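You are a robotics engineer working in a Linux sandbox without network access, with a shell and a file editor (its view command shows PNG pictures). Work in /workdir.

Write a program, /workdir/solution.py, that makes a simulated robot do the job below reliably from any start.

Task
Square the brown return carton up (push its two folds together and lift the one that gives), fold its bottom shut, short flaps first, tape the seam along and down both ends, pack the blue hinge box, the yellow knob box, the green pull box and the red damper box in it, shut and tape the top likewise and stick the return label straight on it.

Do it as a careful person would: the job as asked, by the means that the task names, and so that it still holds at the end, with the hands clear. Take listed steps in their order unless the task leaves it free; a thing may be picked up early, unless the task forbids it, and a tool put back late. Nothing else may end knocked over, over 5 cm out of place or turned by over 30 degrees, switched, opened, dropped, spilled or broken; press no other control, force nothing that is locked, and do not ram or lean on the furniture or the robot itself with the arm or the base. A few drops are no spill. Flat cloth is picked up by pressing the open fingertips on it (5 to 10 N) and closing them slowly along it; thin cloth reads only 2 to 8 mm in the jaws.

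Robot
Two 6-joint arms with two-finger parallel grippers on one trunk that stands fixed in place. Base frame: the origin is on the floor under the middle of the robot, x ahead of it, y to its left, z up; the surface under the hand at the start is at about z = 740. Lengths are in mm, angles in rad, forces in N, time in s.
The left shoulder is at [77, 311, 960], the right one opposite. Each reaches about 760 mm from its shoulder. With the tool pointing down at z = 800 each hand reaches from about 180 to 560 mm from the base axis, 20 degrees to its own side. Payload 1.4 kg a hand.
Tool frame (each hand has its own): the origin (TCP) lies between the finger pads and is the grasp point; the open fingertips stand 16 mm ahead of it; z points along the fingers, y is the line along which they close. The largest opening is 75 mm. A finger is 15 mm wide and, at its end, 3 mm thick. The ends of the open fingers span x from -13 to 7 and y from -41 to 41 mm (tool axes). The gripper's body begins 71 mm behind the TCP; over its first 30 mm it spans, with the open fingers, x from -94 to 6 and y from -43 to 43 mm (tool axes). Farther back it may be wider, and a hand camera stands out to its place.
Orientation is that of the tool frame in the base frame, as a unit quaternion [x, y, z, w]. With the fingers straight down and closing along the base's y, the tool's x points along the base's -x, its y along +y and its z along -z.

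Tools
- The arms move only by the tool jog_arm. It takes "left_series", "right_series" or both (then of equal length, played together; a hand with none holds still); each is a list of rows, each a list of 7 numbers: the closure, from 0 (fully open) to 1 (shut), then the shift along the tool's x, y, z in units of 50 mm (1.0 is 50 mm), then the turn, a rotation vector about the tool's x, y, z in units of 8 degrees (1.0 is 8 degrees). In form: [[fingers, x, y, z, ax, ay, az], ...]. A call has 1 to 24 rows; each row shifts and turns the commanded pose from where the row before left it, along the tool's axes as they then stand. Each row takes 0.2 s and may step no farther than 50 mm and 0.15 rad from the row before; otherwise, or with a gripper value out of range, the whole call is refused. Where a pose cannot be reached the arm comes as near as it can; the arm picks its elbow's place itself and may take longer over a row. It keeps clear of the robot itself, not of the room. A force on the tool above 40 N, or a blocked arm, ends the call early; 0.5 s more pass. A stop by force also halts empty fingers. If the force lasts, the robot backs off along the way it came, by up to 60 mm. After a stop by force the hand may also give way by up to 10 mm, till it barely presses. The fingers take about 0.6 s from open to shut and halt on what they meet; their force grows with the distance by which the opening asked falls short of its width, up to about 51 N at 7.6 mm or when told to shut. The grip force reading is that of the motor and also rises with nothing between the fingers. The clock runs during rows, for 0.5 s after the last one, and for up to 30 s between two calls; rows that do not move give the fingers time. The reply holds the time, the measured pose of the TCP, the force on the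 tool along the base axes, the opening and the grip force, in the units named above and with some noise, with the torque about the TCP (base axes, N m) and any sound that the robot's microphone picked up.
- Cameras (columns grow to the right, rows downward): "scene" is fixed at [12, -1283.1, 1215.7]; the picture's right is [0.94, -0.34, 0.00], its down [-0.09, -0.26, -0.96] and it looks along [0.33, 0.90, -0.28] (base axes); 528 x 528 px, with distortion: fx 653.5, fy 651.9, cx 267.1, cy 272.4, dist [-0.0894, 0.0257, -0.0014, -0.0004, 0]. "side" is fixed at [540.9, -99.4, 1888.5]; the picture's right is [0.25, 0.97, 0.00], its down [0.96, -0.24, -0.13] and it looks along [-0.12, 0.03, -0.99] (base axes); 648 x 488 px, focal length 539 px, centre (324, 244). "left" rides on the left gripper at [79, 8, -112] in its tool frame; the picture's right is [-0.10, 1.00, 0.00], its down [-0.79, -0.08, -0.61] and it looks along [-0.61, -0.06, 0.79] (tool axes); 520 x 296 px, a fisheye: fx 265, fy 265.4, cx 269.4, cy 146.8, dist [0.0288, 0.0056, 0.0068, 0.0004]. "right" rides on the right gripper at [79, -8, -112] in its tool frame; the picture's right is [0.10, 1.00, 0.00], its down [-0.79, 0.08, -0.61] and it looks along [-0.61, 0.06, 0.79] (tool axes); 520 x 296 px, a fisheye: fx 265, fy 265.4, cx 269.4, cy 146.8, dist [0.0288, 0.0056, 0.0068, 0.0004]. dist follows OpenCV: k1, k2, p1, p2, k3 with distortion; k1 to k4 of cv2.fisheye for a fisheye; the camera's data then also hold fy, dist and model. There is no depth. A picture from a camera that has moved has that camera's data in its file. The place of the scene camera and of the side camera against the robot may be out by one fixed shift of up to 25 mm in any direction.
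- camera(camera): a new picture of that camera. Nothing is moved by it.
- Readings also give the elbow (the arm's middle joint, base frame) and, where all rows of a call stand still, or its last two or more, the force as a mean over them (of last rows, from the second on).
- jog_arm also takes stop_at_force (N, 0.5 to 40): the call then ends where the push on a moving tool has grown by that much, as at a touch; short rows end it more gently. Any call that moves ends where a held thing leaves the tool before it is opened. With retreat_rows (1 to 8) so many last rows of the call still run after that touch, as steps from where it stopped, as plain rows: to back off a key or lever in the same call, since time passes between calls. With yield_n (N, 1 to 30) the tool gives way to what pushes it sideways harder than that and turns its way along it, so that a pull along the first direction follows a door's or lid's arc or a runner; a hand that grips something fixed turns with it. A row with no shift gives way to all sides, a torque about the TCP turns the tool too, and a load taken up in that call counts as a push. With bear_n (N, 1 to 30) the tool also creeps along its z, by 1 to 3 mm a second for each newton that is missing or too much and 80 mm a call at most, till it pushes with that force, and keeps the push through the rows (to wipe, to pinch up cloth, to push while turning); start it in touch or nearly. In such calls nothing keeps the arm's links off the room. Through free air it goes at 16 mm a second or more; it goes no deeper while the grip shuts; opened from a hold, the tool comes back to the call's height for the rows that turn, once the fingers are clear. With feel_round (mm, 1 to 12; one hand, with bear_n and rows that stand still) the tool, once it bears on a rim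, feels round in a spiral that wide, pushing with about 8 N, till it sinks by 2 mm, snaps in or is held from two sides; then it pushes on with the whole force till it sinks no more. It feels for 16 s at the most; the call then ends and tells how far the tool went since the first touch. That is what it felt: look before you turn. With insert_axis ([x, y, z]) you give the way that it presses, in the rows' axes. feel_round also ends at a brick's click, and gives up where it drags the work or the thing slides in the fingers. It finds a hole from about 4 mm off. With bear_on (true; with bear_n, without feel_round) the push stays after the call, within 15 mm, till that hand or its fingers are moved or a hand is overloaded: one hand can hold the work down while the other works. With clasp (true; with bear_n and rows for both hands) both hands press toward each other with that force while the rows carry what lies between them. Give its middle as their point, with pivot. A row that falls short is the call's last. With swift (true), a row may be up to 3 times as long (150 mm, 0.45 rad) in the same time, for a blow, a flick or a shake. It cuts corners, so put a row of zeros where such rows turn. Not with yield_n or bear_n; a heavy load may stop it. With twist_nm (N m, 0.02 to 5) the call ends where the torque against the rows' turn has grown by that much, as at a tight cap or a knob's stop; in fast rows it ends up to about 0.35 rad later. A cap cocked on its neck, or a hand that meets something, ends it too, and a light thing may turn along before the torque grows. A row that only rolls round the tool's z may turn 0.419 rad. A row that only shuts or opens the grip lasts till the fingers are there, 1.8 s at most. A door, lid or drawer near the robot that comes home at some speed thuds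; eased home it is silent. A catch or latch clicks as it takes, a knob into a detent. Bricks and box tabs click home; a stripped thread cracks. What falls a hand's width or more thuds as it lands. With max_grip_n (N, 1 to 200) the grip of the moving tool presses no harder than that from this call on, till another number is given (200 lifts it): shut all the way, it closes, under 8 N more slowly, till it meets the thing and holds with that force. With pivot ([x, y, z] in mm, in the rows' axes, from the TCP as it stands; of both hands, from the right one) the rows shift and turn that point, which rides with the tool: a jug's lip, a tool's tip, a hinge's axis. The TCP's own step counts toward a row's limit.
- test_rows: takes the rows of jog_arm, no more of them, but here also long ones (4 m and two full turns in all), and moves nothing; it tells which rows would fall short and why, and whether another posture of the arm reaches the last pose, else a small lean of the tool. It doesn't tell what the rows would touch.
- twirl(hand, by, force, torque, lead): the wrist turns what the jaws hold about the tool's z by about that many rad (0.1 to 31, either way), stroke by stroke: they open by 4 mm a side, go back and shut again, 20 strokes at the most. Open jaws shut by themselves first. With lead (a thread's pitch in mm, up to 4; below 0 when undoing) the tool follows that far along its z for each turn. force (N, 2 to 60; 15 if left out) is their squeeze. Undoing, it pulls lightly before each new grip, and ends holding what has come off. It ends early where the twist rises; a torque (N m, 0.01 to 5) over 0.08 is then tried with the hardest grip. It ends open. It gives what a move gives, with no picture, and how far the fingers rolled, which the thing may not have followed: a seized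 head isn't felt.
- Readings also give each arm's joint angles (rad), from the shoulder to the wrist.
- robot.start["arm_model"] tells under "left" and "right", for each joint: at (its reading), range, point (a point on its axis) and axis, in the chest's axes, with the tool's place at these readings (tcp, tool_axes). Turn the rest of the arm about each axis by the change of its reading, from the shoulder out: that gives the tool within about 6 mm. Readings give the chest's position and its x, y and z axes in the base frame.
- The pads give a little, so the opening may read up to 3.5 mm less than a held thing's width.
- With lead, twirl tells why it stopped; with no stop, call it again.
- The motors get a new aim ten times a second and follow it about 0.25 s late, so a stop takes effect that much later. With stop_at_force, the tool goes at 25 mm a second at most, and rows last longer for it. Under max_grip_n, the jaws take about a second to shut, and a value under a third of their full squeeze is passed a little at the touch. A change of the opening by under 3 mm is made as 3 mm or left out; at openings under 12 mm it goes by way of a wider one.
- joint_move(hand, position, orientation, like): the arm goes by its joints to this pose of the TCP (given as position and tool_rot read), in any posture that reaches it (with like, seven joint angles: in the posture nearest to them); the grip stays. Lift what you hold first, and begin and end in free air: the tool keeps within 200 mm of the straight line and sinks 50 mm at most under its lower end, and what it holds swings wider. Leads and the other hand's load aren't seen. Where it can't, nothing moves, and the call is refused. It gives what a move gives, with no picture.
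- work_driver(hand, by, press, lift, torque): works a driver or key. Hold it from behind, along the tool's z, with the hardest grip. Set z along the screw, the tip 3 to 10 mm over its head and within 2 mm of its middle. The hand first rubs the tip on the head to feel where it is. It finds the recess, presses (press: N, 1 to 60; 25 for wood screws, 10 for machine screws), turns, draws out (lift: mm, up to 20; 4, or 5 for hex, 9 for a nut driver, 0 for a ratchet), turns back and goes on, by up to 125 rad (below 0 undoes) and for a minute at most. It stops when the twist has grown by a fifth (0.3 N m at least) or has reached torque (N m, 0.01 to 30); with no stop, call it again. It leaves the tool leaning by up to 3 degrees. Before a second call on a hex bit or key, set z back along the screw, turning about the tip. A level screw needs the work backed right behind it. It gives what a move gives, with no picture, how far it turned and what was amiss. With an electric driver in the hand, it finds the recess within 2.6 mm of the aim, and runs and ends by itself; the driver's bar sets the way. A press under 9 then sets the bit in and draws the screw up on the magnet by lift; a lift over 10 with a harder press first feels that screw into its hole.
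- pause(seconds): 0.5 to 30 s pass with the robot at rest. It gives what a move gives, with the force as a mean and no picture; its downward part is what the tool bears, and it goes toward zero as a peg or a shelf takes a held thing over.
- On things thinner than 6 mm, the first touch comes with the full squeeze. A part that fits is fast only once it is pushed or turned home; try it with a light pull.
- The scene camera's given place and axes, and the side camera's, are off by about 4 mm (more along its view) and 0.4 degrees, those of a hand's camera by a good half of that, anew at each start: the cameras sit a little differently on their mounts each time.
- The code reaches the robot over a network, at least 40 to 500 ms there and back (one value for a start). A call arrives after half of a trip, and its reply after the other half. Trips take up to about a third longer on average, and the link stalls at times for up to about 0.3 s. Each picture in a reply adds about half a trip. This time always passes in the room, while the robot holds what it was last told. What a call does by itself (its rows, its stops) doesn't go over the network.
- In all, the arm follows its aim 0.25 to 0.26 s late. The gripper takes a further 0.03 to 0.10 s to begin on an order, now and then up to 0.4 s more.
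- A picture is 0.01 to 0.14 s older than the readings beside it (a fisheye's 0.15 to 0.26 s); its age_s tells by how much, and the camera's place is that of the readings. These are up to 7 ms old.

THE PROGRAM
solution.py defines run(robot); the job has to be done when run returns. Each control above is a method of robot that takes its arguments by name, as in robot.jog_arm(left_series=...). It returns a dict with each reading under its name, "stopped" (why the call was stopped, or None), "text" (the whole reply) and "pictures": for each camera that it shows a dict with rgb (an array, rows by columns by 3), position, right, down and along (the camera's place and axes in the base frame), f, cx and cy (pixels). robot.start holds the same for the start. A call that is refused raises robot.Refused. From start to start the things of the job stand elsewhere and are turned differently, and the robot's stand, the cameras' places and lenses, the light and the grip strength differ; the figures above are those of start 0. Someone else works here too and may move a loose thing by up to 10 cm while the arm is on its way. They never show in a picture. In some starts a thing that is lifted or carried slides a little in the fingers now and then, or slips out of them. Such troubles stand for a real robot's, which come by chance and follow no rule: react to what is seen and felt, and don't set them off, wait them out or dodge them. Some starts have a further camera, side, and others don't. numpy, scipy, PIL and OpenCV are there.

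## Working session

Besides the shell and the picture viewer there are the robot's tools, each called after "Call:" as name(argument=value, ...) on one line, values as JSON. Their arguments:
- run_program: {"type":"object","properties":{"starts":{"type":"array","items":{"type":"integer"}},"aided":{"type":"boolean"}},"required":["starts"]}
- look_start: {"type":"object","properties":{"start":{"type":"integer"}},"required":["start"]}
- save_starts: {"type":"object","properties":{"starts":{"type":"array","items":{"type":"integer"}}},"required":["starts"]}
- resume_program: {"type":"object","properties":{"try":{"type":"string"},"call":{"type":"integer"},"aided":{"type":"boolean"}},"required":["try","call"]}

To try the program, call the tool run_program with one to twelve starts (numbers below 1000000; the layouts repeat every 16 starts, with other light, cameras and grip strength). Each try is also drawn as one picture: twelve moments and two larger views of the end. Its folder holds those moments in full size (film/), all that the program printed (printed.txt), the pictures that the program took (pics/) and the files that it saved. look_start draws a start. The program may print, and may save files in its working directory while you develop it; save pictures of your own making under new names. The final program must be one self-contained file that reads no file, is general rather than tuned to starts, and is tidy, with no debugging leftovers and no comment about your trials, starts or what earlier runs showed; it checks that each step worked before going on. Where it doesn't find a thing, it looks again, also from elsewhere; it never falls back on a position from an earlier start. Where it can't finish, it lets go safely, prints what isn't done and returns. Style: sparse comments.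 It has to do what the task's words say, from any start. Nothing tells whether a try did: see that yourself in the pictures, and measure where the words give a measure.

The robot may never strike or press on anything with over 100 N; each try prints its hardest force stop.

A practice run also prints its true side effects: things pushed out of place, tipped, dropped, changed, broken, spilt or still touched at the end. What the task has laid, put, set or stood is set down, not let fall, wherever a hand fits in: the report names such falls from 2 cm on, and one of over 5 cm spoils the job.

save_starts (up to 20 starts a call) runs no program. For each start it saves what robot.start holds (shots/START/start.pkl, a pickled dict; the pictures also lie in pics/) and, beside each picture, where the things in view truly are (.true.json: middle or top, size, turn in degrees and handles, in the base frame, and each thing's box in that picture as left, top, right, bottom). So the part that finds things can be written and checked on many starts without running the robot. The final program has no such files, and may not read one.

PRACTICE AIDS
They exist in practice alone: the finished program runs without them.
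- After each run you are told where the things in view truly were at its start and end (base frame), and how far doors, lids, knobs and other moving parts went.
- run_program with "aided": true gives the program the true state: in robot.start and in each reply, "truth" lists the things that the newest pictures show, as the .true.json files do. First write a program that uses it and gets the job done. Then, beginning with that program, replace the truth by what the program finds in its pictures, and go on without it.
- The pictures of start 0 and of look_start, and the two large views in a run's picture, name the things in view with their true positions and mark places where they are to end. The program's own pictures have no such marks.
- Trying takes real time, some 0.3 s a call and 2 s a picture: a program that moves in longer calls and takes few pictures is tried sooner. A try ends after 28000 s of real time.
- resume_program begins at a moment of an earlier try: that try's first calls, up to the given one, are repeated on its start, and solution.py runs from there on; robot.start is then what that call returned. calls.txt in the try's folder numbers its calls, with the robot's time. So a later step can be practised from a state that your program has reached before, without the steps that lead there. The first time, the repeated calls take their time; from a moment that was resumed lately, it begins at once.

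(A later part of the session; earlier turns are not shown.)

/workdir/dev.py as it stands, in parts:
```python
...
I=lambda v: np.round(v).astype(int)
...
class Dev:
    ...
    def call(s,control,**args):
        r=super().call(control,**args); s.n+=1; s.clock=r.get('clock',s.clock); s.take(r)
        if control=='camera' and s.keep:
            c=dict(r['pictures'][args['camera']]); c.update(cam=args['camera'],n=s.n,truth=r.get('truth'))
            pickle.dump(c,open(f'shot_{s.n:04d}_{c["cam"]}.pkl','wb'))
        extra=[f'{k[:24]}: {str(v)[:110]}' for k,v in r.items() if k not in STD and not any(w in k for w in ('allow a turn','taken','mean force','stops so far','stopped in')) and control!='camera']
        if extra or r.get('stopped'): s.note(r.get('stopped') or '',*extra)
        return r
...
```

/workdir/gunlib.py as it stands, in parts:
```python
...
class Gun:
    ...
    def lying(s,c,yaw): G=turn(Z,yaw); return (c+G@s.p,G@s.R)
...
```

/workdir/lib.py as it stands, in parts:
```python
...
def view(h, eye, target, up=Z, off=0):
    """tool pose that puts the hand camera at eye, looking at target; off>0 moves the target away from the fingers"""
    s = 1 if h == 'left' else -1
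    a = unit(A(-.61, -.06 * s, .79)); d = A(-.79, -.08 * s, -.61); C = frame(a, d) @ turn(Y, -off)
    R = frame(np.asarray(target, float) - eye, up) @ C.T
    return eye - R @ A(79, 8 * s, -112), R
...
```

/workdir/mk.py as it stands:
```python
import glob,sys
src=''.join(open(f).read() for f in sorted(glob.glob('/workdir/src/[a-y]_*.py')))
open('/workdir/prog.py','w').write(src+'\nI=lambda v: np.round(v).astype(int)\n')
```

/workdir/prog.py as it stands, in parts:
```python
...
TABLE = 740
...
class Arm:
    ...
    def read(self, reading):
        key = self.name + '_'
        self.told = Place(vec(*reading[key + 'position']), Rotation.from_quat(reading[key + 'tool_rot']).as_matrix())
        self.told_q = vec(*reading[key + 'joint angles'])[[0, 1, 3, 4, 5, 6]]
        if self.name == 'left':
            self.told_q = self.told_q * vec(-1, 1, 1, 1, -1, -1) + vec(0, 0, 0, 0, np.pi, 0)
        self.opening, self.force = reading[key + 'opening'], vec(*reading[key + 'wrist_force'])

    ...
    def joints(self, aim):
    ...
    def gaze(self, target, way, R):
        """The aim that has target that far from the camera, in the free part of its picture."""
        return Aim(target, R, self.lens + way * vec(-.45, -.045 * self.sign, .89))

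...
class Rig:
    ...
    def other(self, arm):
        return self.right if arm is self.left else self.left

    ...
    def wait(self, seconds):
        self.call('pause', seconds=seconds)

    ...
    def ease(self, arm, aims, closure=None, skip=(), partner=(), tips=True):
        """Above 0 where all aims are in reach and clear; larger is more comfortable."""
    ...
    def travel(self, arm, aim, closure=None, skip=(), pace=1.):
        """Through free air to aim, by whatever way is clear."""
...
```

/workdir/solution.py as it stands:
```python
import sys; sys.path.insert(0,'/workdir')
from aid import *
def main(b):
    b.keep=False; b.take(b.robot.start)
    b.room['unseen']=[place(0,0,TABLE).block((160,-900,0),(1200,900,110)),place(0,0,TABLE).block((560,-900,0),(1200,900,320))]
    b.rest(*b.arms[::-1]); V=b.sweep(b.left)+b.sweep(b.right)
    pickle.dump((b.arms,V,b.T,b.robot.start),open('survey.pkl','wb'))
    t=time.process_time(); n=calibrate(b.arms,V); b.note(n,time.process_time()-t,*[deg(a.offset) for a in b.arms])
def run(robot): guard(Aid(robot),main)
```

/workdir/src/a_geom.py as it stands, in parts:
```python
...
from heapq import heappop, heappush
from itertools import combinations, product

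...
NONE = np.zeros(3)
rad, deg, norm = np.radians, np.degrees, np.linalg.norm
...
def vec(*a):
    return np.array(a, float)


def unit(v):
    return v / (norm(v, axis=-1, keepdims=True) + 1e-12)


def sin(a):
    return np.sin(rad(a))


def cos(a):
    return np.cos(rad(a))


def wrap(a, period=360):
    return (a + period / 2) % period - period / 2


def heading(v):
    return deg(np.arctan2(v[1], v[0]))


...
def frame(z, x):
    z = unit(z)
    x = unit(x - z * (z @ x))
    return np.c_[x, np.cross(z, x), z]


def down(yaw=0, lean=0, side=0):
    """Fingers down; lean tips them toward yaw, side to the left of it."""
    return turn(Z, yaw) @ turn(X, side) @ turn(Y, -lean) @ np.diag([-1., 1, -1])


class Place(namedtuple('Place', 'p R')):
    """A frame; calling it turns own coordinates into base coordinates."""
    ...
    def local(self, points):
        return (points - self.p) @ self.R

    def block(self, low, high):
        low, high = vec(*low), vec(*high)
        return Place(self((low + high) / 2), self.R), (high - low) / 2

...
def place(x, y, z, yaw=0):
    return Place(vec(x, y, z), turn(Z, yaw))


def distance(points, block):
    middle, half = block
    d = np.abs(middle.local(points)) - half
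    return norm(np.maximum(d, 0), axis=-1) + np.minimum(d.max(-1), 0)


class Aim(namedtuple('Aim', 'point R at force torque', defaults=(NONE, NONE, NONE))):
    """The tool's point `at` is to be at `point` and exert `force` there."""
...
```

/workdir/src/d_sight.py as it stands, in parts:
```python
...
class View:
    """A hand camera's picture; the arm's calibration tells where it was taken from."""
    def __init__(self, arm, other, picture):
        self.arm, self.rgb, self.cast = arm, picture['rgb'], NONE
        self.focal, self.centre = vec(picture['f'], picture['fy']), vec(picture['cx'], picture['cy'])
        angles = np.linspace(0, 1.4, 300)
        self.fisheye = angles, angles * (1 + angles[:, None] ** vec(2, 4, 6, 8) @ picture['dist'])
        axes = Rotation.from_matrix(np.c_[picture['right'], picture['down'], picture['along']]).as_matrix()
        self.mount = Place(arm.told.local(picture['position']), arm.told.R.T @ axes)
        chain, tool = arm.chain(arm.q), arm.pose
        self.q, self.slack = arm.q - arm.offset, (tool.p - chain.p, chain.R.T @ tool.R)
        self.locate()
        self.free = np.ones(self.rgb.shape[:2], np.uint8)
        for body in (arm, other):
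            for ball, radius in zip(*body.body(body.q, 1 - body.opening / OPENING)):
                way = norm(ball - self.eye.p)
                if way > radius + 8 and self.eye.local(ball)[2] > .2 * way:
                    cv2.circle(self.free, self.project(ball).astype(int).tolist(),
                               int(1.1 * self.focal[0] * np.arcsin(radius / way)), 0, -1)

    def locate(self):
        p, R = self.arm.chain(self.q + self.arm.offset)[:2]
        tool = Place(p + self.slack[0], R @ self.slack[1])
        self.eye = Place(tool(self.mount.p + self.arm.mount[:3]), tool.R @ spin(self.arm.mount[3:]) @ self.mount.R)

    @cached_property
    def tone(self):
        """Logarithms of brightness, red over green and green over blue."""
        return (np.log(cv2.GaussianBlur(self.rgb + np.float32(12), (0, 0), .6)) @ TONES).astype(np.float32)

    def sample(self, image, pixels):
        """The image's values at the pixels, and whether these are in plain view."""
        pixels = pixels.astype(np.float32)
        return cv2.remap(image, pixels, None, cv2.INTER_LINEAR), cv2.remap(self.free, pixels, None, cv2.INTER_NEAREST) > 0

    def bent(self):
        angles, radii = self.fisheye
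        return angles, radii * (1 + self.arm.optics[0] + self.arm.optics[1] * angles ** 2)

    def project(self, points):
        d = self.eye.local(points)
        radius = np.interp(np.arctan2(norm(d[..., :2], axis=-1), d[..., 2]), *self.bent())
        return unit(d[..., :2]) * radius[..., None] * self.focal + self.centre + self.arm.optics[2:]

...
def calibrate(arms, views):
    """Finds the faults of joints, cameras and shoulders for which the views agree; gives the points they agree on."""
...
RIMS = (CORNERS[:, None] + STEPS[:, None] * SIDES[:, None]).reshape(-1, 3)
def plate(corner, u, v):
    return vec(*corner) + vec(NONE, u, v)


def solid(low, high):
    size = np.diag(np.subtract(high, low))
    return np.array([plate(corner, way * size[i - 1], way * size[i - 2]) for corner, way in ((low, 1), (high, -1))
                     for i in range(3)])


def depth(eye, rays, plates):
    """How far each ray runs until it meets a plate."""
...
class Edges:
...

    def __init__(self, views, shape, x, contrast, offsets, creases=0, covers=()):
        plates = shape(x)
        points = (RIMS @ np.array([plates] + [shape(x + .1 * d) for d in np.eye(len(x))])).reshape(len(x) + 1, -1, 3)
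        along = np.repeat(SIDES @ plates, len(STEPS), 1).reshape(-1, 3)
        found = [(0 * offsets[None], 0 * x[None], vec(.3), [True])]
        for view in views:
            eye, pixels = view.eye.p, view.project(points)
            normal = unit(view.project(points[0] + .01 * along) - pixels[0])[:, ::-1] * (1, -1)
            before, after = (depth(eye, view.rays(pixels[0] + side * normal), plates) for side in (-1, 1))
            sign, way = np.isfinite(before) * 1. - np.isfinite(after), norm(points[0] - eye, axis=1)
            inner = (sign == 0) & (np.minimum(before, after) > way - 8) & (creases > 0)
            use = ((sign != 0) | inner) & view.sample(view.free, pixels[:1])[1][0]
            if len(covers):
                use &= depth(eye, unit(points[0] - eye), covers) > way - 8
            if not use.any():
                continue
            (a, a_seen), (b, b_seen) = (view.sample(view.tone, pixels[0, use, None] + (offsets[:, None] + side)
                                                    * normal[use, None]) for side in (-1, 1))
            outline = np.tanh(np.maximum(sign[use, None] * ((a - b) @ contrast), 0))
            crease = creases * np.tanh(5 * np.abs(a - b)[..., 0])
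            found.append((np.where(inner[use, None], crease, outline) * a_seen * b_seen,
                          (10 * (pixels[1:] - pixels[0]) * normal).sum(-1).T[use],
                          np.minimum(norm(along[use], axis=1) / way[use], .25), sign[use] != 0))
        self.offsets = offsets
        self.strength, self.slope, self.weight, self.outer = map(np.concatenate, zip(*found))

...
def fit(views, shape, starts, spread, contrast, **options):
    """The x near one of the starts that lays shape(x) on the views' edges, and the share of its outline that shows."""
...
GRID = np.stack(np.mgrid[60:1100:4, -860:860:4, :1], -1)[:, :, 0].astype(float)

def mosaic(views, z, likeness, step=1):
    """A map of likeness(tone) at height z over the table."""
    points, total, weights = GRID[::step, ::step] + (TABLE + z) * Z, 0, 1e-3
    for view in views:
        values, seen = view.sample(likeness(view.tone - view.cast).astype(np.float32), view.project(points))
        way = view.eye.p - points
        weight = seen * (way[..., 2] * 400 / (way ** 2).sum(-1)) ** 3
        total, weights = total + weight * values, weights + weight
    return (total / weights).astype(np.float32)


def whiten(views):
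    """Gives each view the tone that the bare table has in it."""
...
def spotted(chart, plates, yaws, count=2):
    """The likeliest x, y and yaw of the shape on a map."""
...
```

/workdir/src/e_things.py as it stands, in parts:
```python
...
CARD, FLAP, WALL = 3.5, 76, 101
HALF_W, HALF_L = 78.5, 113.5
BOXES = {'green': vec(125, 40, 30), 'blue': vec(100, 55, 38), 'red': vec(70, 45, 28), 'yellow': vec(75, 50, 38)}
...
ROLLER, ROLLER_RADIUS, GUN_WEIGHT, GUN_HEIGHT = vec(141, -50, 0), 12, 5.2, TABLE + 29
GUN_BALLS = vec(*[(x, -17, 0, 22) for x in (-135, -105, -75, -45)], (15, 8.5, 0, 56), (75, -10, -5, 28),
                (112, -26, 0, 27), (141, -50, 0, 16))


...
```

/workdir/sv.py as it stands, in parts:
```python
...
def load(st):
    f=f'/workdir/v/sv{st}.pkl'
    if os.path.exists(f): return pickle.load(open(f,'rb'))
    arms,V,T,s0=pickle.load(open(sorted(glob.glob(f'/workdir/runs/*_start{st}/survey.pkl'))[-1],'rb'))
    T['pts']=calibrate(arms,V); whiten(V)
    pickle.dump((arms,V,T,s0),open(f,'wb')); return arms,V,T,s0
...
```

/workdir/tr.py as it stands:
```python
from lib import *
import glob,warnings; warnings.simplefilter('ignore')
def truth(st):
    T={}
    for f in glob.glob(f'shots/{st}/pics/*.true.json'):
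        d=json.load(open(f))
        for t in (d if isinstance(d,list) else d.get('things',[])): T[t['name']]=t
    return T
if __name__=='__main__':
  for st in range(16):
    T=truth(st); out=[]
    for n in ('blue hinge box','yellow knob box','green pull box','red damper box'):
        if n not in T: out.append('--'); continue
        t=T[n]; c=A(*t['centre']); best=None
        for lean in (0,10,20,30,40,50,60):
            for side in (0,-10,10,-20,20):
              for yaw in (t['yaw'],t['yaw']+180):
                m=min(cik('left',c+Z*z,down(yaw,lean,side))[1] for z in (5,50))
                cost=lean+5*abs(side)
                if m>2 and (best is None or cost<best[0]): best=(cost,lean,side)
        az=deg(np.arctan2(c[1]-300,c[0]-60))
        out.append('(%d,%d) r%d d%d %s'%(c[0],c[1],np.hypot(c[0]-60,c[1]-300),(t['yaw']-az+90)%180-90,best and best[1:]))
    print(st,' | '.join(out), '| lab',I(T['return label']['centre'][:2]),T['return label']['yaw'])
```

```bash
cd /workdir; rm -f v/a.png; python3 -c "
import cv2,numpy as np
a=cv2.imread('start0/pics/000_scene.png'); b=cv2.imread('start0/pics/000_side.png')
b=np.pad(b,((0,40),(0,0),(0,0)))
cv2.imwrite('v/a.png',np.hstack([a,b]))"; python3 - <<'E'
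import tr
T=tr.truth(12)
for k,v in T.items(): print(k,{a:b for a,b in v.items() if a not in('name','box')})
E
```

```text
brown return carton {'centre': [430.0, 133.0, 742.0], 'size': [220.0, 101.0, 4.0], 'yaw': -94.0, 'tilt': 0, 'foot_top_z': [740.0, 743.0]}
blue hinge box {'centre': [457.0, 318.0, 759.0], 'size': [100.0, 55.0, 38.0], 'yaw': 5.0, 'tilt': 0, 'foot_top_z': [740.0, 778.0]}
brown return carton inside {'top': [386.0, 137.0, 818.0], 'size': [208.0, 138.0], 'yaw': -94.0}
yellow knob box {'centre': [555.0, 435.0, 759.0], 'size': [75.0, 50.0, 38.0], 'yaw': 135.0, 'tilt': 0, 'foot_top_z': [740.0, 778.0]}
green pull box {'centre': [685.0, 58.0, 755.0], 'size': [125.0, 40.0, 30.0], 'yaw': -119.0, 'tilt': 0, 'foot_top_z': [740.0, 770.0]}
red damper box {'centre': [673.0, 280.0, 754.0], 'size': [70.0, 45.0, 28.0], 'yaw': -76.0, 'tilt': 0, 'foot_top_z': [740.0, 768.0]}
return label {'centre': [547.0, -405.0, 815.0], 'size': [76.0, 114.0, 0.0], 'yaw': -90.0, 'tilt': 0, 'foot_top_z': [814.0, 816.0]}
brown return carton back bottom flap {'centre': [330.0, -9.0, 751.0], 'handles': [[297.0, -43.0, 751.0]], 'moves': 'turns', 'axis': [-0.08, -1.0, 0.0], 'pivot': [368.0, -12.0, 751.0], 'now': 0.0, 'shut_open': [90.0, 0.0]}
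brown return carton back wall {'centre': [418.0, -16.0, 751.0], 'moves': 'turns', 'axis': [-1.0, 0.08, 0.0], 'pivot': [410.0, -126.0, 749.0], 'now': 178.0, 'shut_open': [90.0, 0.0]}
brown return carton left bottom flap {'centre': [348.0, 175.0, 748.0], 'handles': [[317.0, 153.0, 749.0]], 'moves': 'turns', 'axis': [-0.08, -1.0, 0.03], 'pivot': [386.0, 172.0, 748.0], 'now': 0.0, 'shut_open': [90.0, 0.0]}
brown return carton left wall {'centre': [433.0, 168.0, 748.0], 'moves': 'turns', 'axis': [-1.0, 0.08, 0.0], 'pivot': [427.0, 93.0, 749.0], 'now': 2.0, 'shut_open': [90.0, 0.0]}
brown return carton front bottom flap {'centre': [341.0, 140.0, 742.0], 'handles': [[315.0, 178.0, 742.0]], 'moves': 'turns', 'axis': [0.08, 1.0, 0.0], 'pivot': [380.0, 137.0, 742.0], 'now': 0.0, 'shut_open': [90.0, 0.0]}
brown return carton back top flap {'centre': [507.0, -23.0, 751.0], 'handles': [[537.0, -25.0, 751.0]], 'moves': 'turns', 'axis': [0.08, 1.0, 0.0], 'pivot': [469.0, -20.0, 751.0], 'now': 0.0, 'shut_open': [90.0, 0.0]}
brown return carton left top flap {'centre': [517.0, 162.0, 748.0], 'handles': [[547.0, 159.0, 748.0]], 'moves': 'turns', 'axis': [0.08, 1.0, -0.03], 'pivot': [479.0, 165.0, 748.0], 'now': 0.0, 'shut_open': [90.0, 0.0]}
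brown return carton front top flap {'centre': [519.0, 126.0, 742.0], 'handles': [[548.0, 124.0, 742.0]], 'moves': 'turns', 'axis': [-0.08, -1.0, 0.0], 'pivot': [480.0, 129.0, 742.0], 'now': 0.0, 'shut_open': [90.0, 0.0]}
red tape gun {'centre': [545.0, -205.0, 769.0], 'size': [307.0, 125.0, 58.0], 'yaw': 24.0, 'tilt': 0, 'foot_top_z': [740.0, 798.0], 'handles': [[467.0, -259.0, 769.0]]}
```

View /workdir/v/a.png

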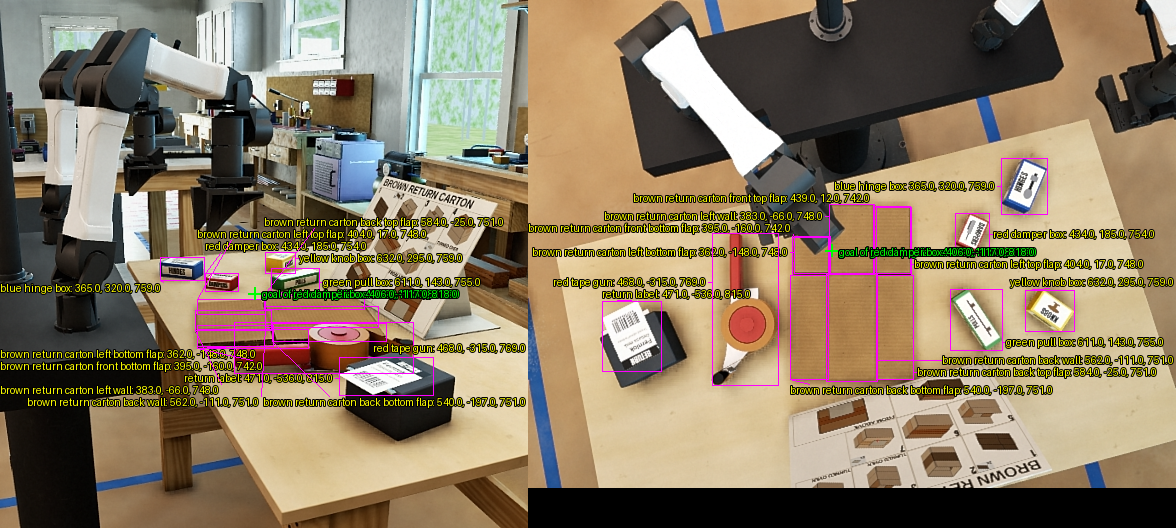

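```bash
cd /workdir; grep -il 'drag\|slide' runs/*/log.txt runs/*/solution.py 2>/dev/null | head; ls runs/070_start12 runs/077_start16; for r in 070 071 072; do echo == $r; ./ll $r | head -30; done
```

```text
runs/064_start12/log.txt
runs/064_start12/solution.py
runs/070_start12:
calls.txt
film
film.png
log.txt
pics
printed.txt
shot_0226_side.pkl
shot_0228_side.pkl
shot_0230_side.pkl
shot_0232_side.pkl
shot_0234_side.pkl
shot_0236_side.pkl
shot_0238_side.pkl
shot_0239_scene.pkl
shot_0254_side.pkl
shot_0255_scene.pkl
solution.py

runs/077_start16:
calls.txt
film
film.png
log.txt
pics
printed.txt
solution.py
survey.pkl
== 070
[225 396s] roller [5 131 -62] (125.5, -58, 45, 90, 0) [0.5 -0.4 -0.3] [0. 0. 0.]
[226 396s] carton [336 -99 866] yaw -85 | bt 1 ft 1 lw 92 rw 92 | red tape gun [395 107 990] -84.0 91
[227 398s] roller [3 129 -60] (125.5, -58, 50, 90, 0) [0.1 -0.6 0. ] [0. 0. 0.]
[228 398s] carton [336 -99 866] yaw -85 | bt 1 ft 1 lw 92 rw 92 | red tape gun [395 96 996] -84.0 91
[229 399s] roller [2 127 -57] (125.5, -58, 55, 90, 0) [-0.2 -0.6 0. ] [0. 0. 0.]
[230 399s] carton [336 -99 866] yaw -85 | bt 1 ft 1 lw 92 rw 92 | red tape gun [395 82 1001] -84.0 91
[231 401s] roller [1 126 -57] (125.5, -58, 60, 90, 0) [-0.2 -0.6 -0.1] [0. 0. 0.]
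[232 401s] carton [336 -100 866] yaw -86 | bt 1 ft 1 lw 92 rw 92 | red tape gun [395 71 1005] -84.0 91
[233 402s] roller [2 129 -57] (125.5, -58, 65, 90, 0) [-0.4 -0.7 -0.2] [0. 0. 0.]
[234 402s] carton [337 -103 866] yaw -86 | bt 1 ft 1 lw 92 rw 92 | red tape gun [396 60 1007] -83.0 91
[235 404s] roller [1 127 -55] (125.5, -58, 70, 90, 0) [-0.4 -0.8 -0.4] [0. 0. 0.]
[236 404s] carton [338 -110 866] yaw -86 | bt 1 ft 1 lw 92 rw 92 | red tape gun [398 48 1008] -83.0 91
[237 405s] roller [2 128 -56] (125.5, -58, 75, 90, 0) [-0.6 -0.8 -0.5] [0. 0. 0.]
[238 405s] carton [339 -117 866] yaw -86 | bt 1 ft 1 lw 92 rw 92 | red tape gun [399 37 1007] -81.0 91
[240 408s] 10
[241 409s] 20
[242 410s] 30
[243 411s] 40
[244 412s] 50
[245 413s] heard: snap
[245 413s] 60
[246 414s] 70
[247 415s] 80
[248 416s] 90
[249 417s] 100
[250 418s] 110
[251 419s] 120
[252 420s] 130
[253 421s] 140
[254 421s] carton [339 -118 866] yaw -86 | bt 1 ft 1 lw 92 rw 92 | red tape gun [383 208 1015] -82.0 92
== 071
[266 442s] carton [336 -99 866] yaw -85 | bt 1 ft 1 lw 92 rw 92
[278 457s] clamp l [354 19 888] miss [1 0 -3] [1 0 0] F [-4 9 2] o 0
[278 457s] clamp r [373 -205 885] miss [2 -2 0] [-1 -1 0] F [0 -8 0] o 0
[279 457s] carton [335 -93 866] yaw -87 | bt 1 lw 92 rw 92
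[281 462s] carton [257 -100 908] yaw -87 tilt 107 | bt 1 lw 92 rw 92
[283 468s] carton [476 -79 900] yaw -84 tilt 178 | bt 1 lw 92 rw 92
[286 475s] CHECKPOINT lying
[287 475s] carton [480 -80 895] yaw -84 tilt 180 | bt 1 lw 92 rw 92
[291 485s] pinched r [388 -115 913] miss [-1 -3 -6] [0 2 0] F [0 -1 1] o 3
[297 501s] carton [490 34 792] yaw -83 | bt 1 ft 2 lw 92 rw 92
[298 502s] CHECKPOINT open
[299 502s] carton [490 34 792] yaw -83 | bt 1 ft 2 lw 92 rw 92
[302 502s] green [674 58 755] (array([67, 18, -72]), False)
[308 517s] box l [677 56 749] miss [-3 2 1] [1 1 -1] F [-2 1 2] o 49
[309 519s] stopped in row 4 (left hand): the held thing left the tool; the commanded pose is now the measured one
[309 519s] ain
 for n in BOXES: b.pack(n); b.save(n)
 File "/workdir/prog.py", line 970, in pack
 self.bring_near(name, box, *grip[:2])
 File "/workdir/prog.py", line 915, in bring_near
 self.take_box(name, box, aim, closure)
 File "/workdir/prog.py", line 889, in take_box
 self.go(left, aim.by(45 * Z), step=12)
 File "/workdir/prog.py", line 371, in go
 self.move({arm: aims}, **options)
 File "/workdir/prog.py", line 368, in move
 self.play(rows, **options)
 File "/workdir/prog.py", line 357, in play
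 raise Trouble(reply['stopped'])
prog.Trouble: stopped in row 4 (left hand): the held thing left the tool; the commanded pose is now the measured one
== 072
[299 502s] carton [490 34 792] yaw -83 | bt 1 ft 2 lw 92 rw 92
[302 502s] green [674 58 755] -119 None
[304 515s] the left forearm leant o: 
[307 518s] carton [458 -47 792] yaw -95 | bt 1 lt -1 lw 92 rw 92
[310 518s] green [674 58 755] -119 None
[312 527s] the left forearm leant o: 
[315 530s] carton [453 -47 792] yaw -97 | bt 1 lt -1 lw 92 rw 92
[318 530s] green [674 58 755] -119 None
[320 539s] the left forearm leant o: 
[323 542s] carton [465 -39 792] yaw -89 | bt 1 ft 1 lw 92 rw 92
[326 542s] green [674 58 755] -119 None
[328 552s] the left forearm leant o: 
[331 554s] carton [458 -36 792] yaw -90 | bt 1 lw 92 rw 92
[334 554s] green [674 58 755] -119 None
[336 564s] the left forearm leant o: 
[339 567s] carton [464 -20 792] yaw -86 | bt 1 lw 92 rw 92
[342 567s] green [674 58 755] -119 None
[344 576s] the left forearm leant o: 
[346 580s] Traceback (most recent call last):
 File "/workdir/dev.py", line 50, in guard
 try: f(job)
 File "solution.py", line 5, in main
 for n in BOXES: b.pack(n); b.save(n)
 File "/workdir/prog.py", line 971, in pack
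 raise Trouble(f'the {name} box cannot be got hold of')
prog.Trouble: the green box cannot be got hold of
```

```bash
cd /workdir; cat runs/064_start12/solution.py | head -40; ./ll 064 | head -60
```

```text
import sys; sys.path.insert(0,'/workdir')
from aid import *
def main(b):
    b.known(); L,R=b.arms; b.things(); b.rest(L); c=b.find_flat()
    # left holds the flat carton, right rubs on it
    a=Aim(c(-40,0,9),down(-30,20),TIP); b.travel(L,a.by(40*Z),1); b.go(L,a,a.push(-25*Z),step=8)
    for lean,side,at in ((0,0,(0,0,16)),(45,0,(7,0,16)),(25,0,(7,0,16)),(-12,0,(-8,0,16)),(-28,0,(-8,0,16)),(0,20,(0,-3,16)),(0,45,(0,-3,16)),(25,35,(7,-3,16))):
        a=Aim(c(200,-70,10),down(30,lean,side),vec(*at))
        try: b.travel(R,a.by(40*Z),1,skip=['gun'])
        except Trouble as e: b.note(lean,side,e); continue
        b.go(R,a,a.push(-8*Z),step=8); d=turn(Z,30)@X if side else turn(Z,30)@Y; p0=R.pose(a.at); out=[]
        K=np.linalg.inv(R.compliance(a.point))
        for f in (1,2,3,4,6,8):
            b.go(R,a.push(-8*Z+f*d)); out.append((R.pose(a.at)-p0)@d)
            if out[-1]>14: break
        b.note(lean,side,'slide',np.array(out),'free mm/N',round(1/(d@K@d),1))
        b.go(R,a,a.by(40*Z),step=20)
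    b.tell()
def run(robot): guard(Aid(robot),main)
[1 0s] carton [419 133 742] yaw -94 tilt 0 | lw 2
[15 22s] 0 0 slide [0.8 2.4 3.4 3.9 4.6 5.5] free mm/N 5.2
[24 36s] right hand out of reach,: row 1 (row 1: the arm would meet the robot's body; short by 11.0 mm and 0.052 rad)
[24 36s] 45 0 slide [1.1 1.5 2.2 2.4 3.1 3.2] free mm/N 5.3
[25 37s] right hand out of reach,: row 1 (row 1: the arm would meet the robot's body; short by 21.0 mm and 0.087 rad)
[34 49s] 25 0 slide [0.4 2.4 2.8 3.1 4.2 4.9] free mm/N 5.3
[43 62s] -12 0 slide [1.6 2.5 3.4 3.9 4.9 9. ] free mm/N 5.1
[44 65s] -28 0 a place is out of the right arm's reach
[52 75s] 0 20 slide [0.2 0.3 0.7 1.3 2.1 3.9] free mm/N 8.5
[61 88s] 0 45 slide [0.3 0.6 1. 1.3 1.7 25.5] free mm/N 6.2
[70 101s] 25 35 slide [0.4 1. 1.1 1.6 5.1 21.6] free mm/N 3.4
[72 104s] carton [420 134 742] yaw -94 tilt 0 | lw 2
```

```bash
cd /workdir; cat > t6.py <<'E'
from sv import *
for st in range(16,24):
    arms,V,T,s0=load(st); p=T['pts']
    m=(p[:,0]>550)&(p[:,0]<1100)&(np.abs(p[:,1])<400)&(p[:,2]>TABLE+85)&(p[:,2]<TABLE+270); c=p[m]
    foot=c[:,0]-(c[:,2]-TABLE)*157/260
    best=max(((np.abs(foot+np.tan(rad(a))*c[:,1]-f)<8).sum(),f,a) for a in range(-16,17,2) for f in range(560,1000,4))
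    k=np.abs(foot+np.tan(rad(best[2]))*c[:,1]-best[1])<8
    t=p[(np.abs(p[:,2]-TABLE)<14)&(p[:,0]>250)&(p[:,0]<850)&(np.abs(p[:,1])<600)]
    print(st,len(p),m.sum(),best,np.percentile(c[k,1],(1,50,99)),'| table pts',len(t),np.percentile(t[:,2]-TABLE,(10,25,50,75,90)))
E
python3 t6.py; tail -3 runs/077_start16/calls.txt; for s in 16 17 18 19 20 21 22 23; do tail -1 runs/077_start$s/calls.txt | cut -c1-30; done
```

```text
16 5757 3037 (np.int64(2961), 692, 0) [-239.9  -30.2  125.5] | table pts 563 [-3.   2.7  8.3 10.9 12.8]
17 6535 3322 (np.int64(3231), 784, 6) [-39.6 125.5 324.9] | table pts 622 [-8.7 -3.8  3.7  8.3 10.7]
18 6561 3318 (np.int64(3230), 840, 0) [-71.8 121.5 293.1] | table pts 649 [-8.  -1.5  3.5  6.3  9.5]
19 4809 2499 (np.int64(2442), 784, 0) [-25.  126.  325.2] | table pts 454 [-5.3 -0.4  5.2  8.1  9.9]
20 4052 1884 (np.int64(1823), 656, 2) [ 74.  208.7 391.7] | table pts 341 [ 1.4  5.1 10.5 12.4 13.6]
21 6707 3723 (np.int64(3650), 720, -2) [-30.4 119.1 331.1] | table pts 490 [-6.5 -0.4  6.2  9.3 11. ]
22 5770 3076 (np.int64(2996), 792, 0) [-109.    57.9  249.6] | table pts 438 [-5.9 -2.3  5.7  9.5 10.5]
23 6315 3009 (np.int64(2938), 672, 0) [-142.9   47.8  214.4] | table pts 701 [-0.2  5.6  9.6 10.9 12.3]
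110 197.0 s pause
111 197.5 s camera
112 201.4 s jog_arm
112 201.4 s jog_arm
112 136.8 s jog_arm
112 144.2 s jog_arm
112 148.9 s jog_arm
112 144.9 s jog_arm
113 177.8 s jog_arm
113 176.6 s jog_arm
112 195.3 s jog_arm
```

```bash
cd /workdir; python3 - <<'E'
import re
s=open('src/e_things.py').read()
s=s.replace("""GUN_BALLS = vec(*[(x, -17, 0, 22) for x in (-135, -105, -75, -45)], (15, 8.5, 0, 56), (75, -10, -5, 28),
                (112, -26, 0, 27), (141, -50, 0, 16))
""","""GUN_BALLS = vec(*[(x, -17, 0, 22) for x in (-135, -105, -75, -45, -20)], (37, 9, 0, 56), (95, -20, -3, 27),
                (118, -30, 0, 26), (141, -50, 0, 16))


def like(tone, weights):
    return lambda t: np.exp(-(t - tone) ** 2 @ vec(*weights))


def hue(u, v):
    def likeness(t):
        strength = np.clip(4 * (t[..., 1:] @ (u, v) - 1.5 * np.abs(t[..., 1:] @ (v, -u)) - .08), 0, 1)
        return np.sqrt(strength * np.clip(2 * t[..., 0] + 3.2, 0, 1))
    return likeness


def disc(centre, radius):
    strip = plate((-radius * cos(15), -radius * sin(15), 0), 2 * radius * cos(15) * X, 2 * radius * sin(15) * Y)
    return np.array([place(*centre, yaw)(strip) for yaw in range(0, 180, 30)])


# A thing's shape in its own frame, that frame's height, and how it shows on a map and at its edges.
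Look = namedtuple('Look', 'plates z stamp level likeness contrast yaws tries')


def box_look(size, u, v):
    u, v = unit(vec(u, v))
    border = np.array([plate(s * size / 2, -s * size[i] * np.eye(3)[i], -4 * s * np.eye(3)[1 - i])
                       for i, s in product((0, 1), (-1, 1))])
    return Look(solid(-size / 2, size / 2), size[2] / 2, border, size[2], hue(u, v), vec(0, u, v) * 5, range(0, 180, 15), 12)


FLAT = np.vstack([solid((-111, -126.5, 0), (110, 126.5, 3.5)), solid((110, -123, 2), (261, 123, 7)),
                  solid((-111, -123, 4), (38, 123, 9.5)), solid((42, -126.5, 8), (261, 126.5, 12))])
RED_PARTS = np.vstack([solid((-150, -26.7, -14), (-24, -8.4, 15.4)), disc((37, 9.2, 24), 37)])
FEEDER = solid((-57.4, -49.2, 0), (59.4, 56.8, 73))
BROWN, ON_WOOD = like((-.32, .11, .2), (15, 150, 80)), vec(-2, 3, 3)
LOOKS = {'carton': Look(FLAT, 0, FLAT, 6, BROWN, ON_WOOD, range(-135, 45, 3), 1),
         'gun': Look(RED_PARTS, 29, RED_PARTS, 50, hue(.97, -.24), vec(0, 3, -3), range(0, 360, 5), 3),
         'feeder': Look(FEEDER, 0, FEEDER, 60, lambda t: np.clip(-2 * t[..., 0] - 1.2, 0, 1) * (t[..., 1] < .05),
                        vec(-1.5, -1, -1), range(-135, -45, 5), 3),
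         'green': box_look(BOXES['green'], -1, .5), 'blue': box_look(BOXES['blue'], -.67, -.75),
         'red': box_look(BOXES['red'], 1, -.25), 'yellow': box_look(BOXES['yellow'], .03, 1.1)}
""")
open('src/e_things.py','w').write('\n\n'+s.lstrip('\n'))
E
cat > src/g_eyes.py <<'E'


class Eyes(Rig):
    """Finds the things and keeps track of them."""

    def rest(self, *arms):
        for arm in arms:
            self.travel(arm, Aim(vec(270, 460 * arm.sign, 980), down(35 * arm.sign, 15)))

    def look(self, arm):
        self.wait(.5)
        return View(arm, self.other(arm), self.call('camera', camera=arm.name)['pictures'][arm.name])

    def outlooks(self, arm, target, near, far, closure):
        """Some comfortable aims from which the camera sees target."""
        aims = (arm.gaze(target, way, down(heading(target - arm.base) + yaw, lean, side))
                for way, yaw, lean, side in self.random.uniform((near, -75, -25, -35), (far, 75, 55, 35), (400, 4)))
        return list(islice((aim for aim in aims if self.ease(arm, [aim], closure, partner=None) > 20), 12))

    def tour(self, arm, aims, closure):
        views = []
        while aims:
            self.travel(arm, aims.pop(np.argmin([norm(arm.joints(aim) - arm.q) for aim in aims])), closure)
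            views.append(self.look(arm))
        return views

    def sweep(self, arm, rounds):
        """Views of the arm's side of the table, from postures that differ as much as they can."""
        aims, postures = [], [arm.q]
        for x, y in [*product((330, 520, 720), (-40, 250, 520))] * rounds:
            options = self.outlooks(arm, vec(x, y * arm.sign, TABLE + 30), 280, 480, 1)
            if options:
                aims.append(max(options, key=lambda aim: norm(arm.joints(aim) - postures, axis=1).min()))
                postures.append(arm.joints(aims[-1]))
        views = self.tour(arm, aims, 1)
        self.rest(arm)
        return views

    def circle(self, arm, target, count, near=260, far=380):
        """Views of target from directions that differ as much as they can."""
        options = self.outlooks(arm, target, near, far, 0)
        ways, picked = np.array([aim.R @ unit(aim.at - arm.lens) for aim in options]), []
        for _ in options[:count]:
            picked.append(cdist(ways, np.vstack([ways[picked], ways.mean(0)])).min(1).argmax())
        return self.tour(arm, [options[i] for i in picked], 0)

    def inside_table(self, points):
        return -distance(points * (1, 1, 0), self.table.block((-340, -600, -2000), (340, 600, 2000)))

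    def blocks(self, *skip):
        return [block for name, blocks in self.room.items() if name not in ('table', 'robot', *skip) for block in blocks]

    def enter(self, name, spot):
        self.places[name] = spot
        if name in BOXES:
            corners = [(-BOXES[name] / 2, BOXES[name] / 2)]
        else:
            corners = {'carton': [((-112, -128, 0), (262, 128, 12))], 'feeder': [((-60, -84, 0), (60, 58, 77))],
                       'gun': [((-153, -29, -29), (-15, -5, 20)), ((-18, -46, -29), (92, 63, 29)),
                               ((92, -62, -29), (153, 0, 29))]}[name]
        self.room[name] = [spot.block(*pair) for pair in corners]

    def refine(self, views, name, starts):
        """The thing's place near one of the starts, and how well it fits."""
        look = LOOKS[name]
        middle = vec(*starts[0][:2], TABLE + 20)
        views = sorted((view for view in views if view.sees(middle)),
                       key=lambda view: norm(view.eye.p - middle) ** 2 / (view.eye.p - middle)[2])[:12]
        covers = [centre(plates) for centre, half in self.blocks(name, 'unseen') for plates in solid(-half, half)]
        x, quality = fit(views, lambda x: place(x[0], x[1], TABLE + look.z + x[3], x[2])(look.plates),
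                         [(*start, 0) for start in starts], (15, 15, 10, 5), look.contrast, covers=np.array(covers))
        return place(x[0], x[1], TABLE + look.z + x[3], x[2]), quality

    def search(self, views, name):
        look, grid = LOOKS[name], GRID + (TABLE + 5) * Z
        free = np.all([self.inside_table(grid) > -40] + [distance(grid, b) > 4 for b in self.blocks(name, 'unseen')], 0)
        return self.refine(views, name, spotted(mosaic(views, look.level, look.likeness) * free, look.stamp, look.yaws, look.tries))

    def find_card(self, points):
        """The instruction card is the plane that most of the high points lie in."""
        points = points[(points[:, 2] > TABLE + 85) & (self.inside_table(points) > -60)]
        for width in (60, 25, 12, 8):
            middle = np.median(points, 0)
            normal = np.linalg.eigh(np.cov(points.T))[1][:, 0]
            points = points[np.abs((points - middle) @ normal) < width]
        card = Place(middle, frame(normal * np.sign(normal[0]), Z))
        low, high = np.percentile(card.local(points), (.5, 99.5), axis=0)
        self.room['card'] = [card.block((low[0] - 130, low[1] - 40, -3), (high[0] + 25, high[1] + 40, 150))]

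    def survey(self):
        """Calibrates the arms and finds everything on the table."""
        floor = place(0, 0, TABLE)
        self.room['unseen'] = [floor.block((160, -900, 0), (1200, 900, 110)), floor.block((560, -900, 0), (1200, 900, 320))]
        self.rest(self.right, self.left)
        views = self.sweep(self.left, 2) + self.sweep(self.right, 2)
        self.take_stock(views)

    def take_stock(self, views):
        points = calibrate(self.arms, views)
        whiten(views)
        wood = mosaic(views, 0, like(NONE, (30, 150, 150)))
        x, y, yaw = spotted(wood, plate((-340, -600, 0), 680 * X, 1200 * Y)[None], range(-15, 16), 1)[0]
        self.table, self.places = place(x, y, 0, yaw), {}
        for name in LOOKS:
            spot, quality = self.search(views, name)
            self.note(name, spot.p, spot.yaw, quality)
            self.enter(name, spot)
        self.find_card(points)
        del self.room['unseen']
        for arm in self.arms:
            arm.aim, arm.aim_q = Aim(*arm.pose), arm.q

    def carton_lies(self, lying, length):
        self.carton = lying
        half = (length + FLAP) / 2
        self.room['carton'] = [lying.block((-half, -HALF_L, 0), (half, HALF_L, 2 * HALF_W))]

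    def carton_stands(self, spot, height, flaps):
        self.carton = spot
        self.room['carton'] = [spot.block((-HALF_W, -HALF_L, 0), (HALF_W, HALF_L, height + flaps))]

E
python3 - <<'E'
s=open('/workdir/src/a_geom.py').read()
s=s.replace("from itertools import combinations, product","from itertools import combinations, islice, product"); open('/workdir/src/a_geom.py','w').write(s)
s=open('/workdir/src/d_sight.py').read()
s=s.replace("""    def bent(self):""","""    def sees(self, point):
        return self.sample(self.free, self.project(point)[None, None])[1].item()

    def bent(self):"""); open('/workdir/src/d_sight.py','w').write(s)
E
python3 mk.py; cat > t6.py <<'E'
from dev import *
import warnings; warnings.simplefilter('ignore')
class R:
    class Refused(Exception): pass
class J(Job):
    def note(s,*a): s.out.append('%s z%.1f q%.2f'%(a[0],a[1][2]-TABLE-LOOKS[a[0]].z,a[3]))
NAME={'carton':'carton','gun':'red tape gun','feeder':'label feeder','blue':'blue hinge box','yellow':'yellow knob box','green':'green pull box','red':'red damper box'}
for st in range(16,24):
    arms,V,T,s0=pickle.load(open(sorted(glob.glob(f'/workdir/runs/077_start{st}/survey.pkl'))[-1],'rb'))
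    r=R(); r.start=s0; j=J(r); j.arms=j.left,j.right=arms; j.room['unseen']=[]; j.out=[]; t=time.time(); j.take_stock(V)
    print(st,'%.0fs'%(time.time()-t),*[o+' '+str(I(np.r_[(j.places[n].p-T[NAME[n]]['centre'])[:2],wrap(j.places[n].yaw-T[NAME[n]]['yaw'],180)])) for o,n in zip(j.out,LOOKS)],I(j.room['card'][0][0].p),I(j.room['card'][0][1]),I(j.room['card'][0][0].R[:,2]*100))
E
python3 t6.py | sed 's/  */ /g'
```

```text
16 21s carton z-3.8 q0.56 [-11 -1 0] gun z-2.5 q0.84 [-10 0 0] feeder z-1.6 q0.70 [-11 0 1] green z-4.6 q0.60 [-8 -1 -1] blue z-0.9 q0.79 [-9 -1 0] red z-1.8 q0.76 [-9 -1 0] yellow z-5.0 q0.55 [-10 0 0] [830 -61 825] [175 228 76] [ 86 1 -51]
17 20s carton z-9.1 q0.53 [0 3 1] gun z-9.3 q0.75 [2 4 1] feeder z-10.4 q0.23 [-47 87 5] green z-6.8 q0.64 [-1 4 1] blue z-6.1 q0.80 [0 4 0] red z-9.6 q0.62 [1 5 0] yellow z-10.9 q0.57 [-3 6 0] [909 143 822] [170 227 76] [ 85 7 -51]
18 21s carton z-8.8 q0.53 [-9 4 0] gun z-10.2 q0.78 [-7 5 1] feeder z-11.4 q0.73 [-4 6 0] green z-10.0 q0.50 [-7 5 0] blue z-5.3 q0.54 [ 43 -809 -73] red z-5.3 q0.74 [-10 4 1] yellow z-8.5 q0.62 [-9 6 0] [976 107 822] [169 227 76] [ 86 1 -51]
19 20s carton z-6.4 q0.58 [-13 1 0] gun z-5.3 q0.79 [-12 2 0] feeder z9.2 q0.18 [-53 67 15] green z-6.6 q0.62 [-12 2 1] blue z-3.7 q0.84 [-13 0 1] red z8.8 q0.67 [-154 -761 -30] yellow z-5.3 q0.68 [-15 1 0] [921 150 825] [170 217 76] [ 86 0 -51]
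20 21s carton z-2.8 q0.55 [-11 2 0] gun z-1.8 q0.83 [-10 3 1] feeder z-1.0 q0.73 [-8 3 0] green z-0.1 q0.74 [-12 3 1] blue z-1.9 q0.87 [-12 3 0] red z-2.2 q0.71 [-12 5 1] yellow z-1.3 q0.74 [-13 3 0] [789 254 827] [177 228 76] [ 86 3 -51]
21 22s carton z-6.0 q0.56 [ 4 -3 -1] gun z-6.3 q0.77 [ 3 -1 -1] feeder z-4.1 q0.66 [ 1 -2 -1] green z-7.2 q0.57 [ 7 -2 -1] blue z-5.5 q0.79 [ 8 -1 -1] red z-4.0 q0.75 [ 8 -1 -1] yellow z-3.2 q0.64 [6 0 1] [864 152 826] [173 224 76] [ 86 -3 -51]
22 23s carton z-6.6 q0.54 [-3 -3 0] gun z-6.3 q0.84 [-4 -2 0] feeder z-5.4 q0.71 [-4 -2 0] green z-5.9 q0.65 [-1 -2 0] blue z-7.7 q0.78 [-3 -3 0] red z-7.5 q0.50 [-1 -5 -2] yellow z-4.0 q0.70 [-2 -2 0] [928 72 825] [172 223 76] [ 86 0 -51]
23 25s carton z-4.0 q0.53 [-13 2 0] gun z-3.6 q0.84 [-10 4 0] feeder z0.9 q0.09 [-296 292 20] green z-5.2 q0.60 [-13 4 0] blue z-0.5 q0.80 [-14 2 0] red z-3.5 q0.78 [-14 4 1] yellow z-1.3 q0.68 [-15 3 2] [810 27 826] [175 228 76] [ 86 1 -51]
```

```bash
cd /workdir; python3 - <<'E'
s=open('src/d_sight.py').read()
s=s.replace("""        self.free = np.ones(self.rgb.shape[:2], np.uint8)
""","""        self.free = self.past_arms = np.ones(self.rgb.shape[:2], np.uint8)
""")
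s=s.replace("""    @cached_property
    def tone""","""    def hide(self, blocks):
        self.free = self.past_arms.copy()
        for middle, half in blocks:
            points = middle(RIMS @ solid(-half, half)).reshape(-1, 3)
            points = points[unit(self.eye.local(points))[:, 2] > .2]
            if len(points):
                cv2.fillConvexPoly(self.free, cv2.convexHull(self.project(points).astype(np.int32)), 0)

    @cached_property
    def tone""")
s=s.replace(", creases=0, covers=()):",", creases=0):")
s=s.replace("""            if len(covers):
                use &= depth(eye, unit(points[0] - eye), covers) > way - 8
""","")
s=s.replace("def mosaic(views, z, likeness, step=1):","def mosaic(views, z, likeness):").replace("GRID[::step, ::step] + (TABLE + z)","GRID + (TABLE + z)")
s=s.replace("return (total / weights).astype(np.float32)","return np.sqrt(total / weights).astype(np.float32)")
open('src/d_sight.py','w').write(s)
s=open('src/e_things.py').read()
s=s.replace("return np.sqrt(strength * np.clip(2 * t[..., 0] + 3.2, 0, 1))","return strength * np.clip(2 * t[..., 0] + 3.2, 0, 1) ** 2")
open('src/e_things.py','w').write(s)
s=open('src/g_eyes.py').read()
s=s.replace("""        covers = [centre(plates) for centre, half in self.blocks(name, 'unseen') for plates in solid(-half, half)]
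""","").replace(", look.contrast, covers=np.array(covers))",", look.contrast)")
s=s.replace("""        look, grid = LOOKS[name], GRID + (TABLE + 5) * Z
        free = np.all([self.inside_table(grid) > -40] + [distance(grid, b) > 4 for b in self.blocks(name, 'unseen')], 0)
        return self.refine(views, name, spotted(mosaic(views, look.level, look.likeness) * free, look.stamp, look.yaws, look.tries))
""","""        look = LOOKS[name]
        for view in views:
            view.hide(self.blocks(name, 'unseen'))
        chart = mosaic(views, look.level, look.likeness) * (self.inside_table(GRID) > -10)
        return self.refine(views, name, spotted(chart, look.stamp, look.yaws, look.tries))
""")
s=s.replace("""        for name in LOOKS:
            spot""","""        self.find_card(points)
        for name in LOOKS:
            spot""").replace("""        self.find_card(points)
        del self""","        del self")
open('src/g_eyes.py','w').write(s)
E
python3 mk.py; python3 t6.py | sed 's/  */ /g'
```

```text
Traceback (most recent call last):
  File "/workdir/t6.py", line 10, in <module>
    r=R(); r.start=s0; j=J(r); j.arms=j.left,j.right=arms; j.room['unseen']=[]; j.out=[]; t=time.time(); j.take_stock(V)
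                                                                                                         ~~~~~~~~~~~~^^^
  File "/workdir/prog.py", line 923, in take_stock
    spot, quality = self.search(views, name)
                    ~~~~~~~~~~~^^^^^^^^^^^^^
  File "/workdir/prog.py", line 892, in search
    view.hide(self.blocks(name, 'unseen'))
    ~~~~~~~~~^^^^^^^^^^^^^^^^^^^^^^^^^^^^^
  File "/workdir/prog.py", line 511, in hide
    self.free = self.past_arms.copy()
                ^^^^^^^^^^^^^^
AttributeError: 'View' object has no attribute 'past_arms'
```

```bash
cd /workdir; sed -i 's/    r=R(); r.start=s0;/    for v in V: v.past_arms=v.free\n    r=R(); r.start=s0;/' t6.py; python3 t6.py | sed 's/  */ /g' | cut -c1-230
```

```text
16 21s carton z-0.9 q0.22 [-101 -526 17] gun z-2.6 q0.83 [-10 0 0] feeder z-14.0 q0.54 [-16 6 -8] green z-4.6 q0.58 [-8 0 0] blue z-0.9 q0.79 [-9 -1 0] red z-1.8 q0.76 [-9 -1 0] yellow z-4.9 q0.58 [-8 0 0] [830 -61 825] [175 228 7
17 23s carton z-9.1 q0.52 [0 3 1] gun z-9.4 q0.75 [2 4 1] feeder z0.0 q0.00 [-130 535 -39] green z-6.8 q0.64 [-1 4 1] blue z-6.3 q0.77 [0 4 0] red z7.8 q0.64 [0 7 2] yellow z-10.5 q0.54 [-4 6 -1] [909 143 822] [170 227 76] [ 85 7 
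18 21s carton z-8.8 q0.53 [-9 4 0] gun z-10.2 q0.78 [-7 6 1] feeder z17.4 q0.20 [-358 583 11] green z-10.9 q0.49 [-7 6 0] blue z-9.5 q0.64 [-11 7 1] red z-5.3 q0.74 [-10 4 1] yellow z-8.7 q0.62 [-9 6 0] [976 107 822] [169 227 76] 
19 20s carton z-6.4 q0.58 [-13 1 0] gun z-5.3 q0.79 [-12 2 0] feeder z-9.0 q0.20 [-8 94 -1] green z-7.0 q0.61 [-11 2 1] blue z-3.8 q0.84 [-13 0 1] red z-7.1 q0.61 [-15 2 1] yellow z-5.3 q0.68 [-15 1 0] [921 150 825] [170 217 76] [
20 20s carton z-2.8 q0.55 [-11 2 0] gun z-1.8 q0.83 [-10 3 1] feeder z-1.1 q0.75 [-8 3 0] green z-0.2 q0.74 [-12 3 1] blue z-1.9 q0.87 [-11 3 0] red z-2.3 q0.72 [-12 5 1] yellow z-1.2 q0.74 [-13 3 0] [789 254 827] [177 228 76] [ 8
21 22s carton z-5.8 q0.56 [ 4 -3 -1] gun z-6.4 q0.77 [ 3 -1 -1] feeder z-4.0 q0.67 [ 1 -2 -1] green z13.4 q0.55 [ 7 -4 -1] blue z-5.5 q0.79 [ 8 -1 -1] red z-4.0 q0.75 [ 8 -1 -1] yellow z-3.1 q0.65 [6 0 1] [864 152 826] [173 224 76
22 20s carton z-6.6 q0.54 [-3 -3 0] gun z-6.3 q0.84 [-4 -2 0] feeder z0.0 q0.00 [-171 518 -19] green z-6.0 q0.65 [-1 -2 0] blue z-7.4 q0.78 [-4 -3 0] red z-8.1 q0.60 [ 0 -1 0] yellow z-4.4 q0.75 [-2 -2 0] [928 72 825] [172 223 76]
23 20s carton z-4.0 q0.53 [-13 2 0] gun z-3.6 q0.84 [-10 4 0] feeder z-5.6 q0.25 [-110 94 55] green z-5.5 q0.61 [-13 4 1] blue z-0.5 q0.80 [-14 2 0] red z-3.6 q0.77 [-14 4 1] yellow z-1.2 q0.68 [-15 3 2] [810 27 826] [175 228 76] 
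```

```bash
cd /workdir; cat > t7.py <<'E'
from dev import *
import sv
class R:
    class Refused(Exception): pass
class J(Job):
    def note(s,*a): pass
def job(st):
    f=f'v/j{st}.pkl'
    if not os.path.exists(f):
        arms,V,T,s0=pickle.load(open(f'/workdir/runs/077_start{st}/survey.pkl','rb'))
        for v in V: v.past_arms=v.free
        pts=calibrate(arms,V); whiten(V); pickle.dump((arms,V,T,s0,pts),open(f,'wb'))
    arms,V,T,s0,pts=pickle.load(open(f,'rb'))
    r=R(); r.start=s0; j=J(r); j.arms=j.left,j.right=arms; j.places={}
    wood = mosaic(V, 0, like(NONE, (30, 150, 150)))
    x, y, yaw = spotted(wood, plate((-340, -600, 0), 680 * X, 1200 * Y)[None], range(-15, 16), 1)[0]
    j.table=place(x,y,0,yaw); j.find_card(pts); return j,V,T
if __name__=='__main__':
  ims=[]
  for st in (16,17,22):
    j,V,T=job(st)
    for n in ('carton','feeder','red'):
        for v in V: v.hide(j.blocks())
        ims.append((mosaic(V,LOOKS[n].level,LOOKS[n].likeness)**2*200+40*(j.inside_table(GRID)>-10))[::-1,::-1])
  sv.grid(ims,3)
E
rm -f v/a.png; python3 t7.py
```

```text
(no output)
```

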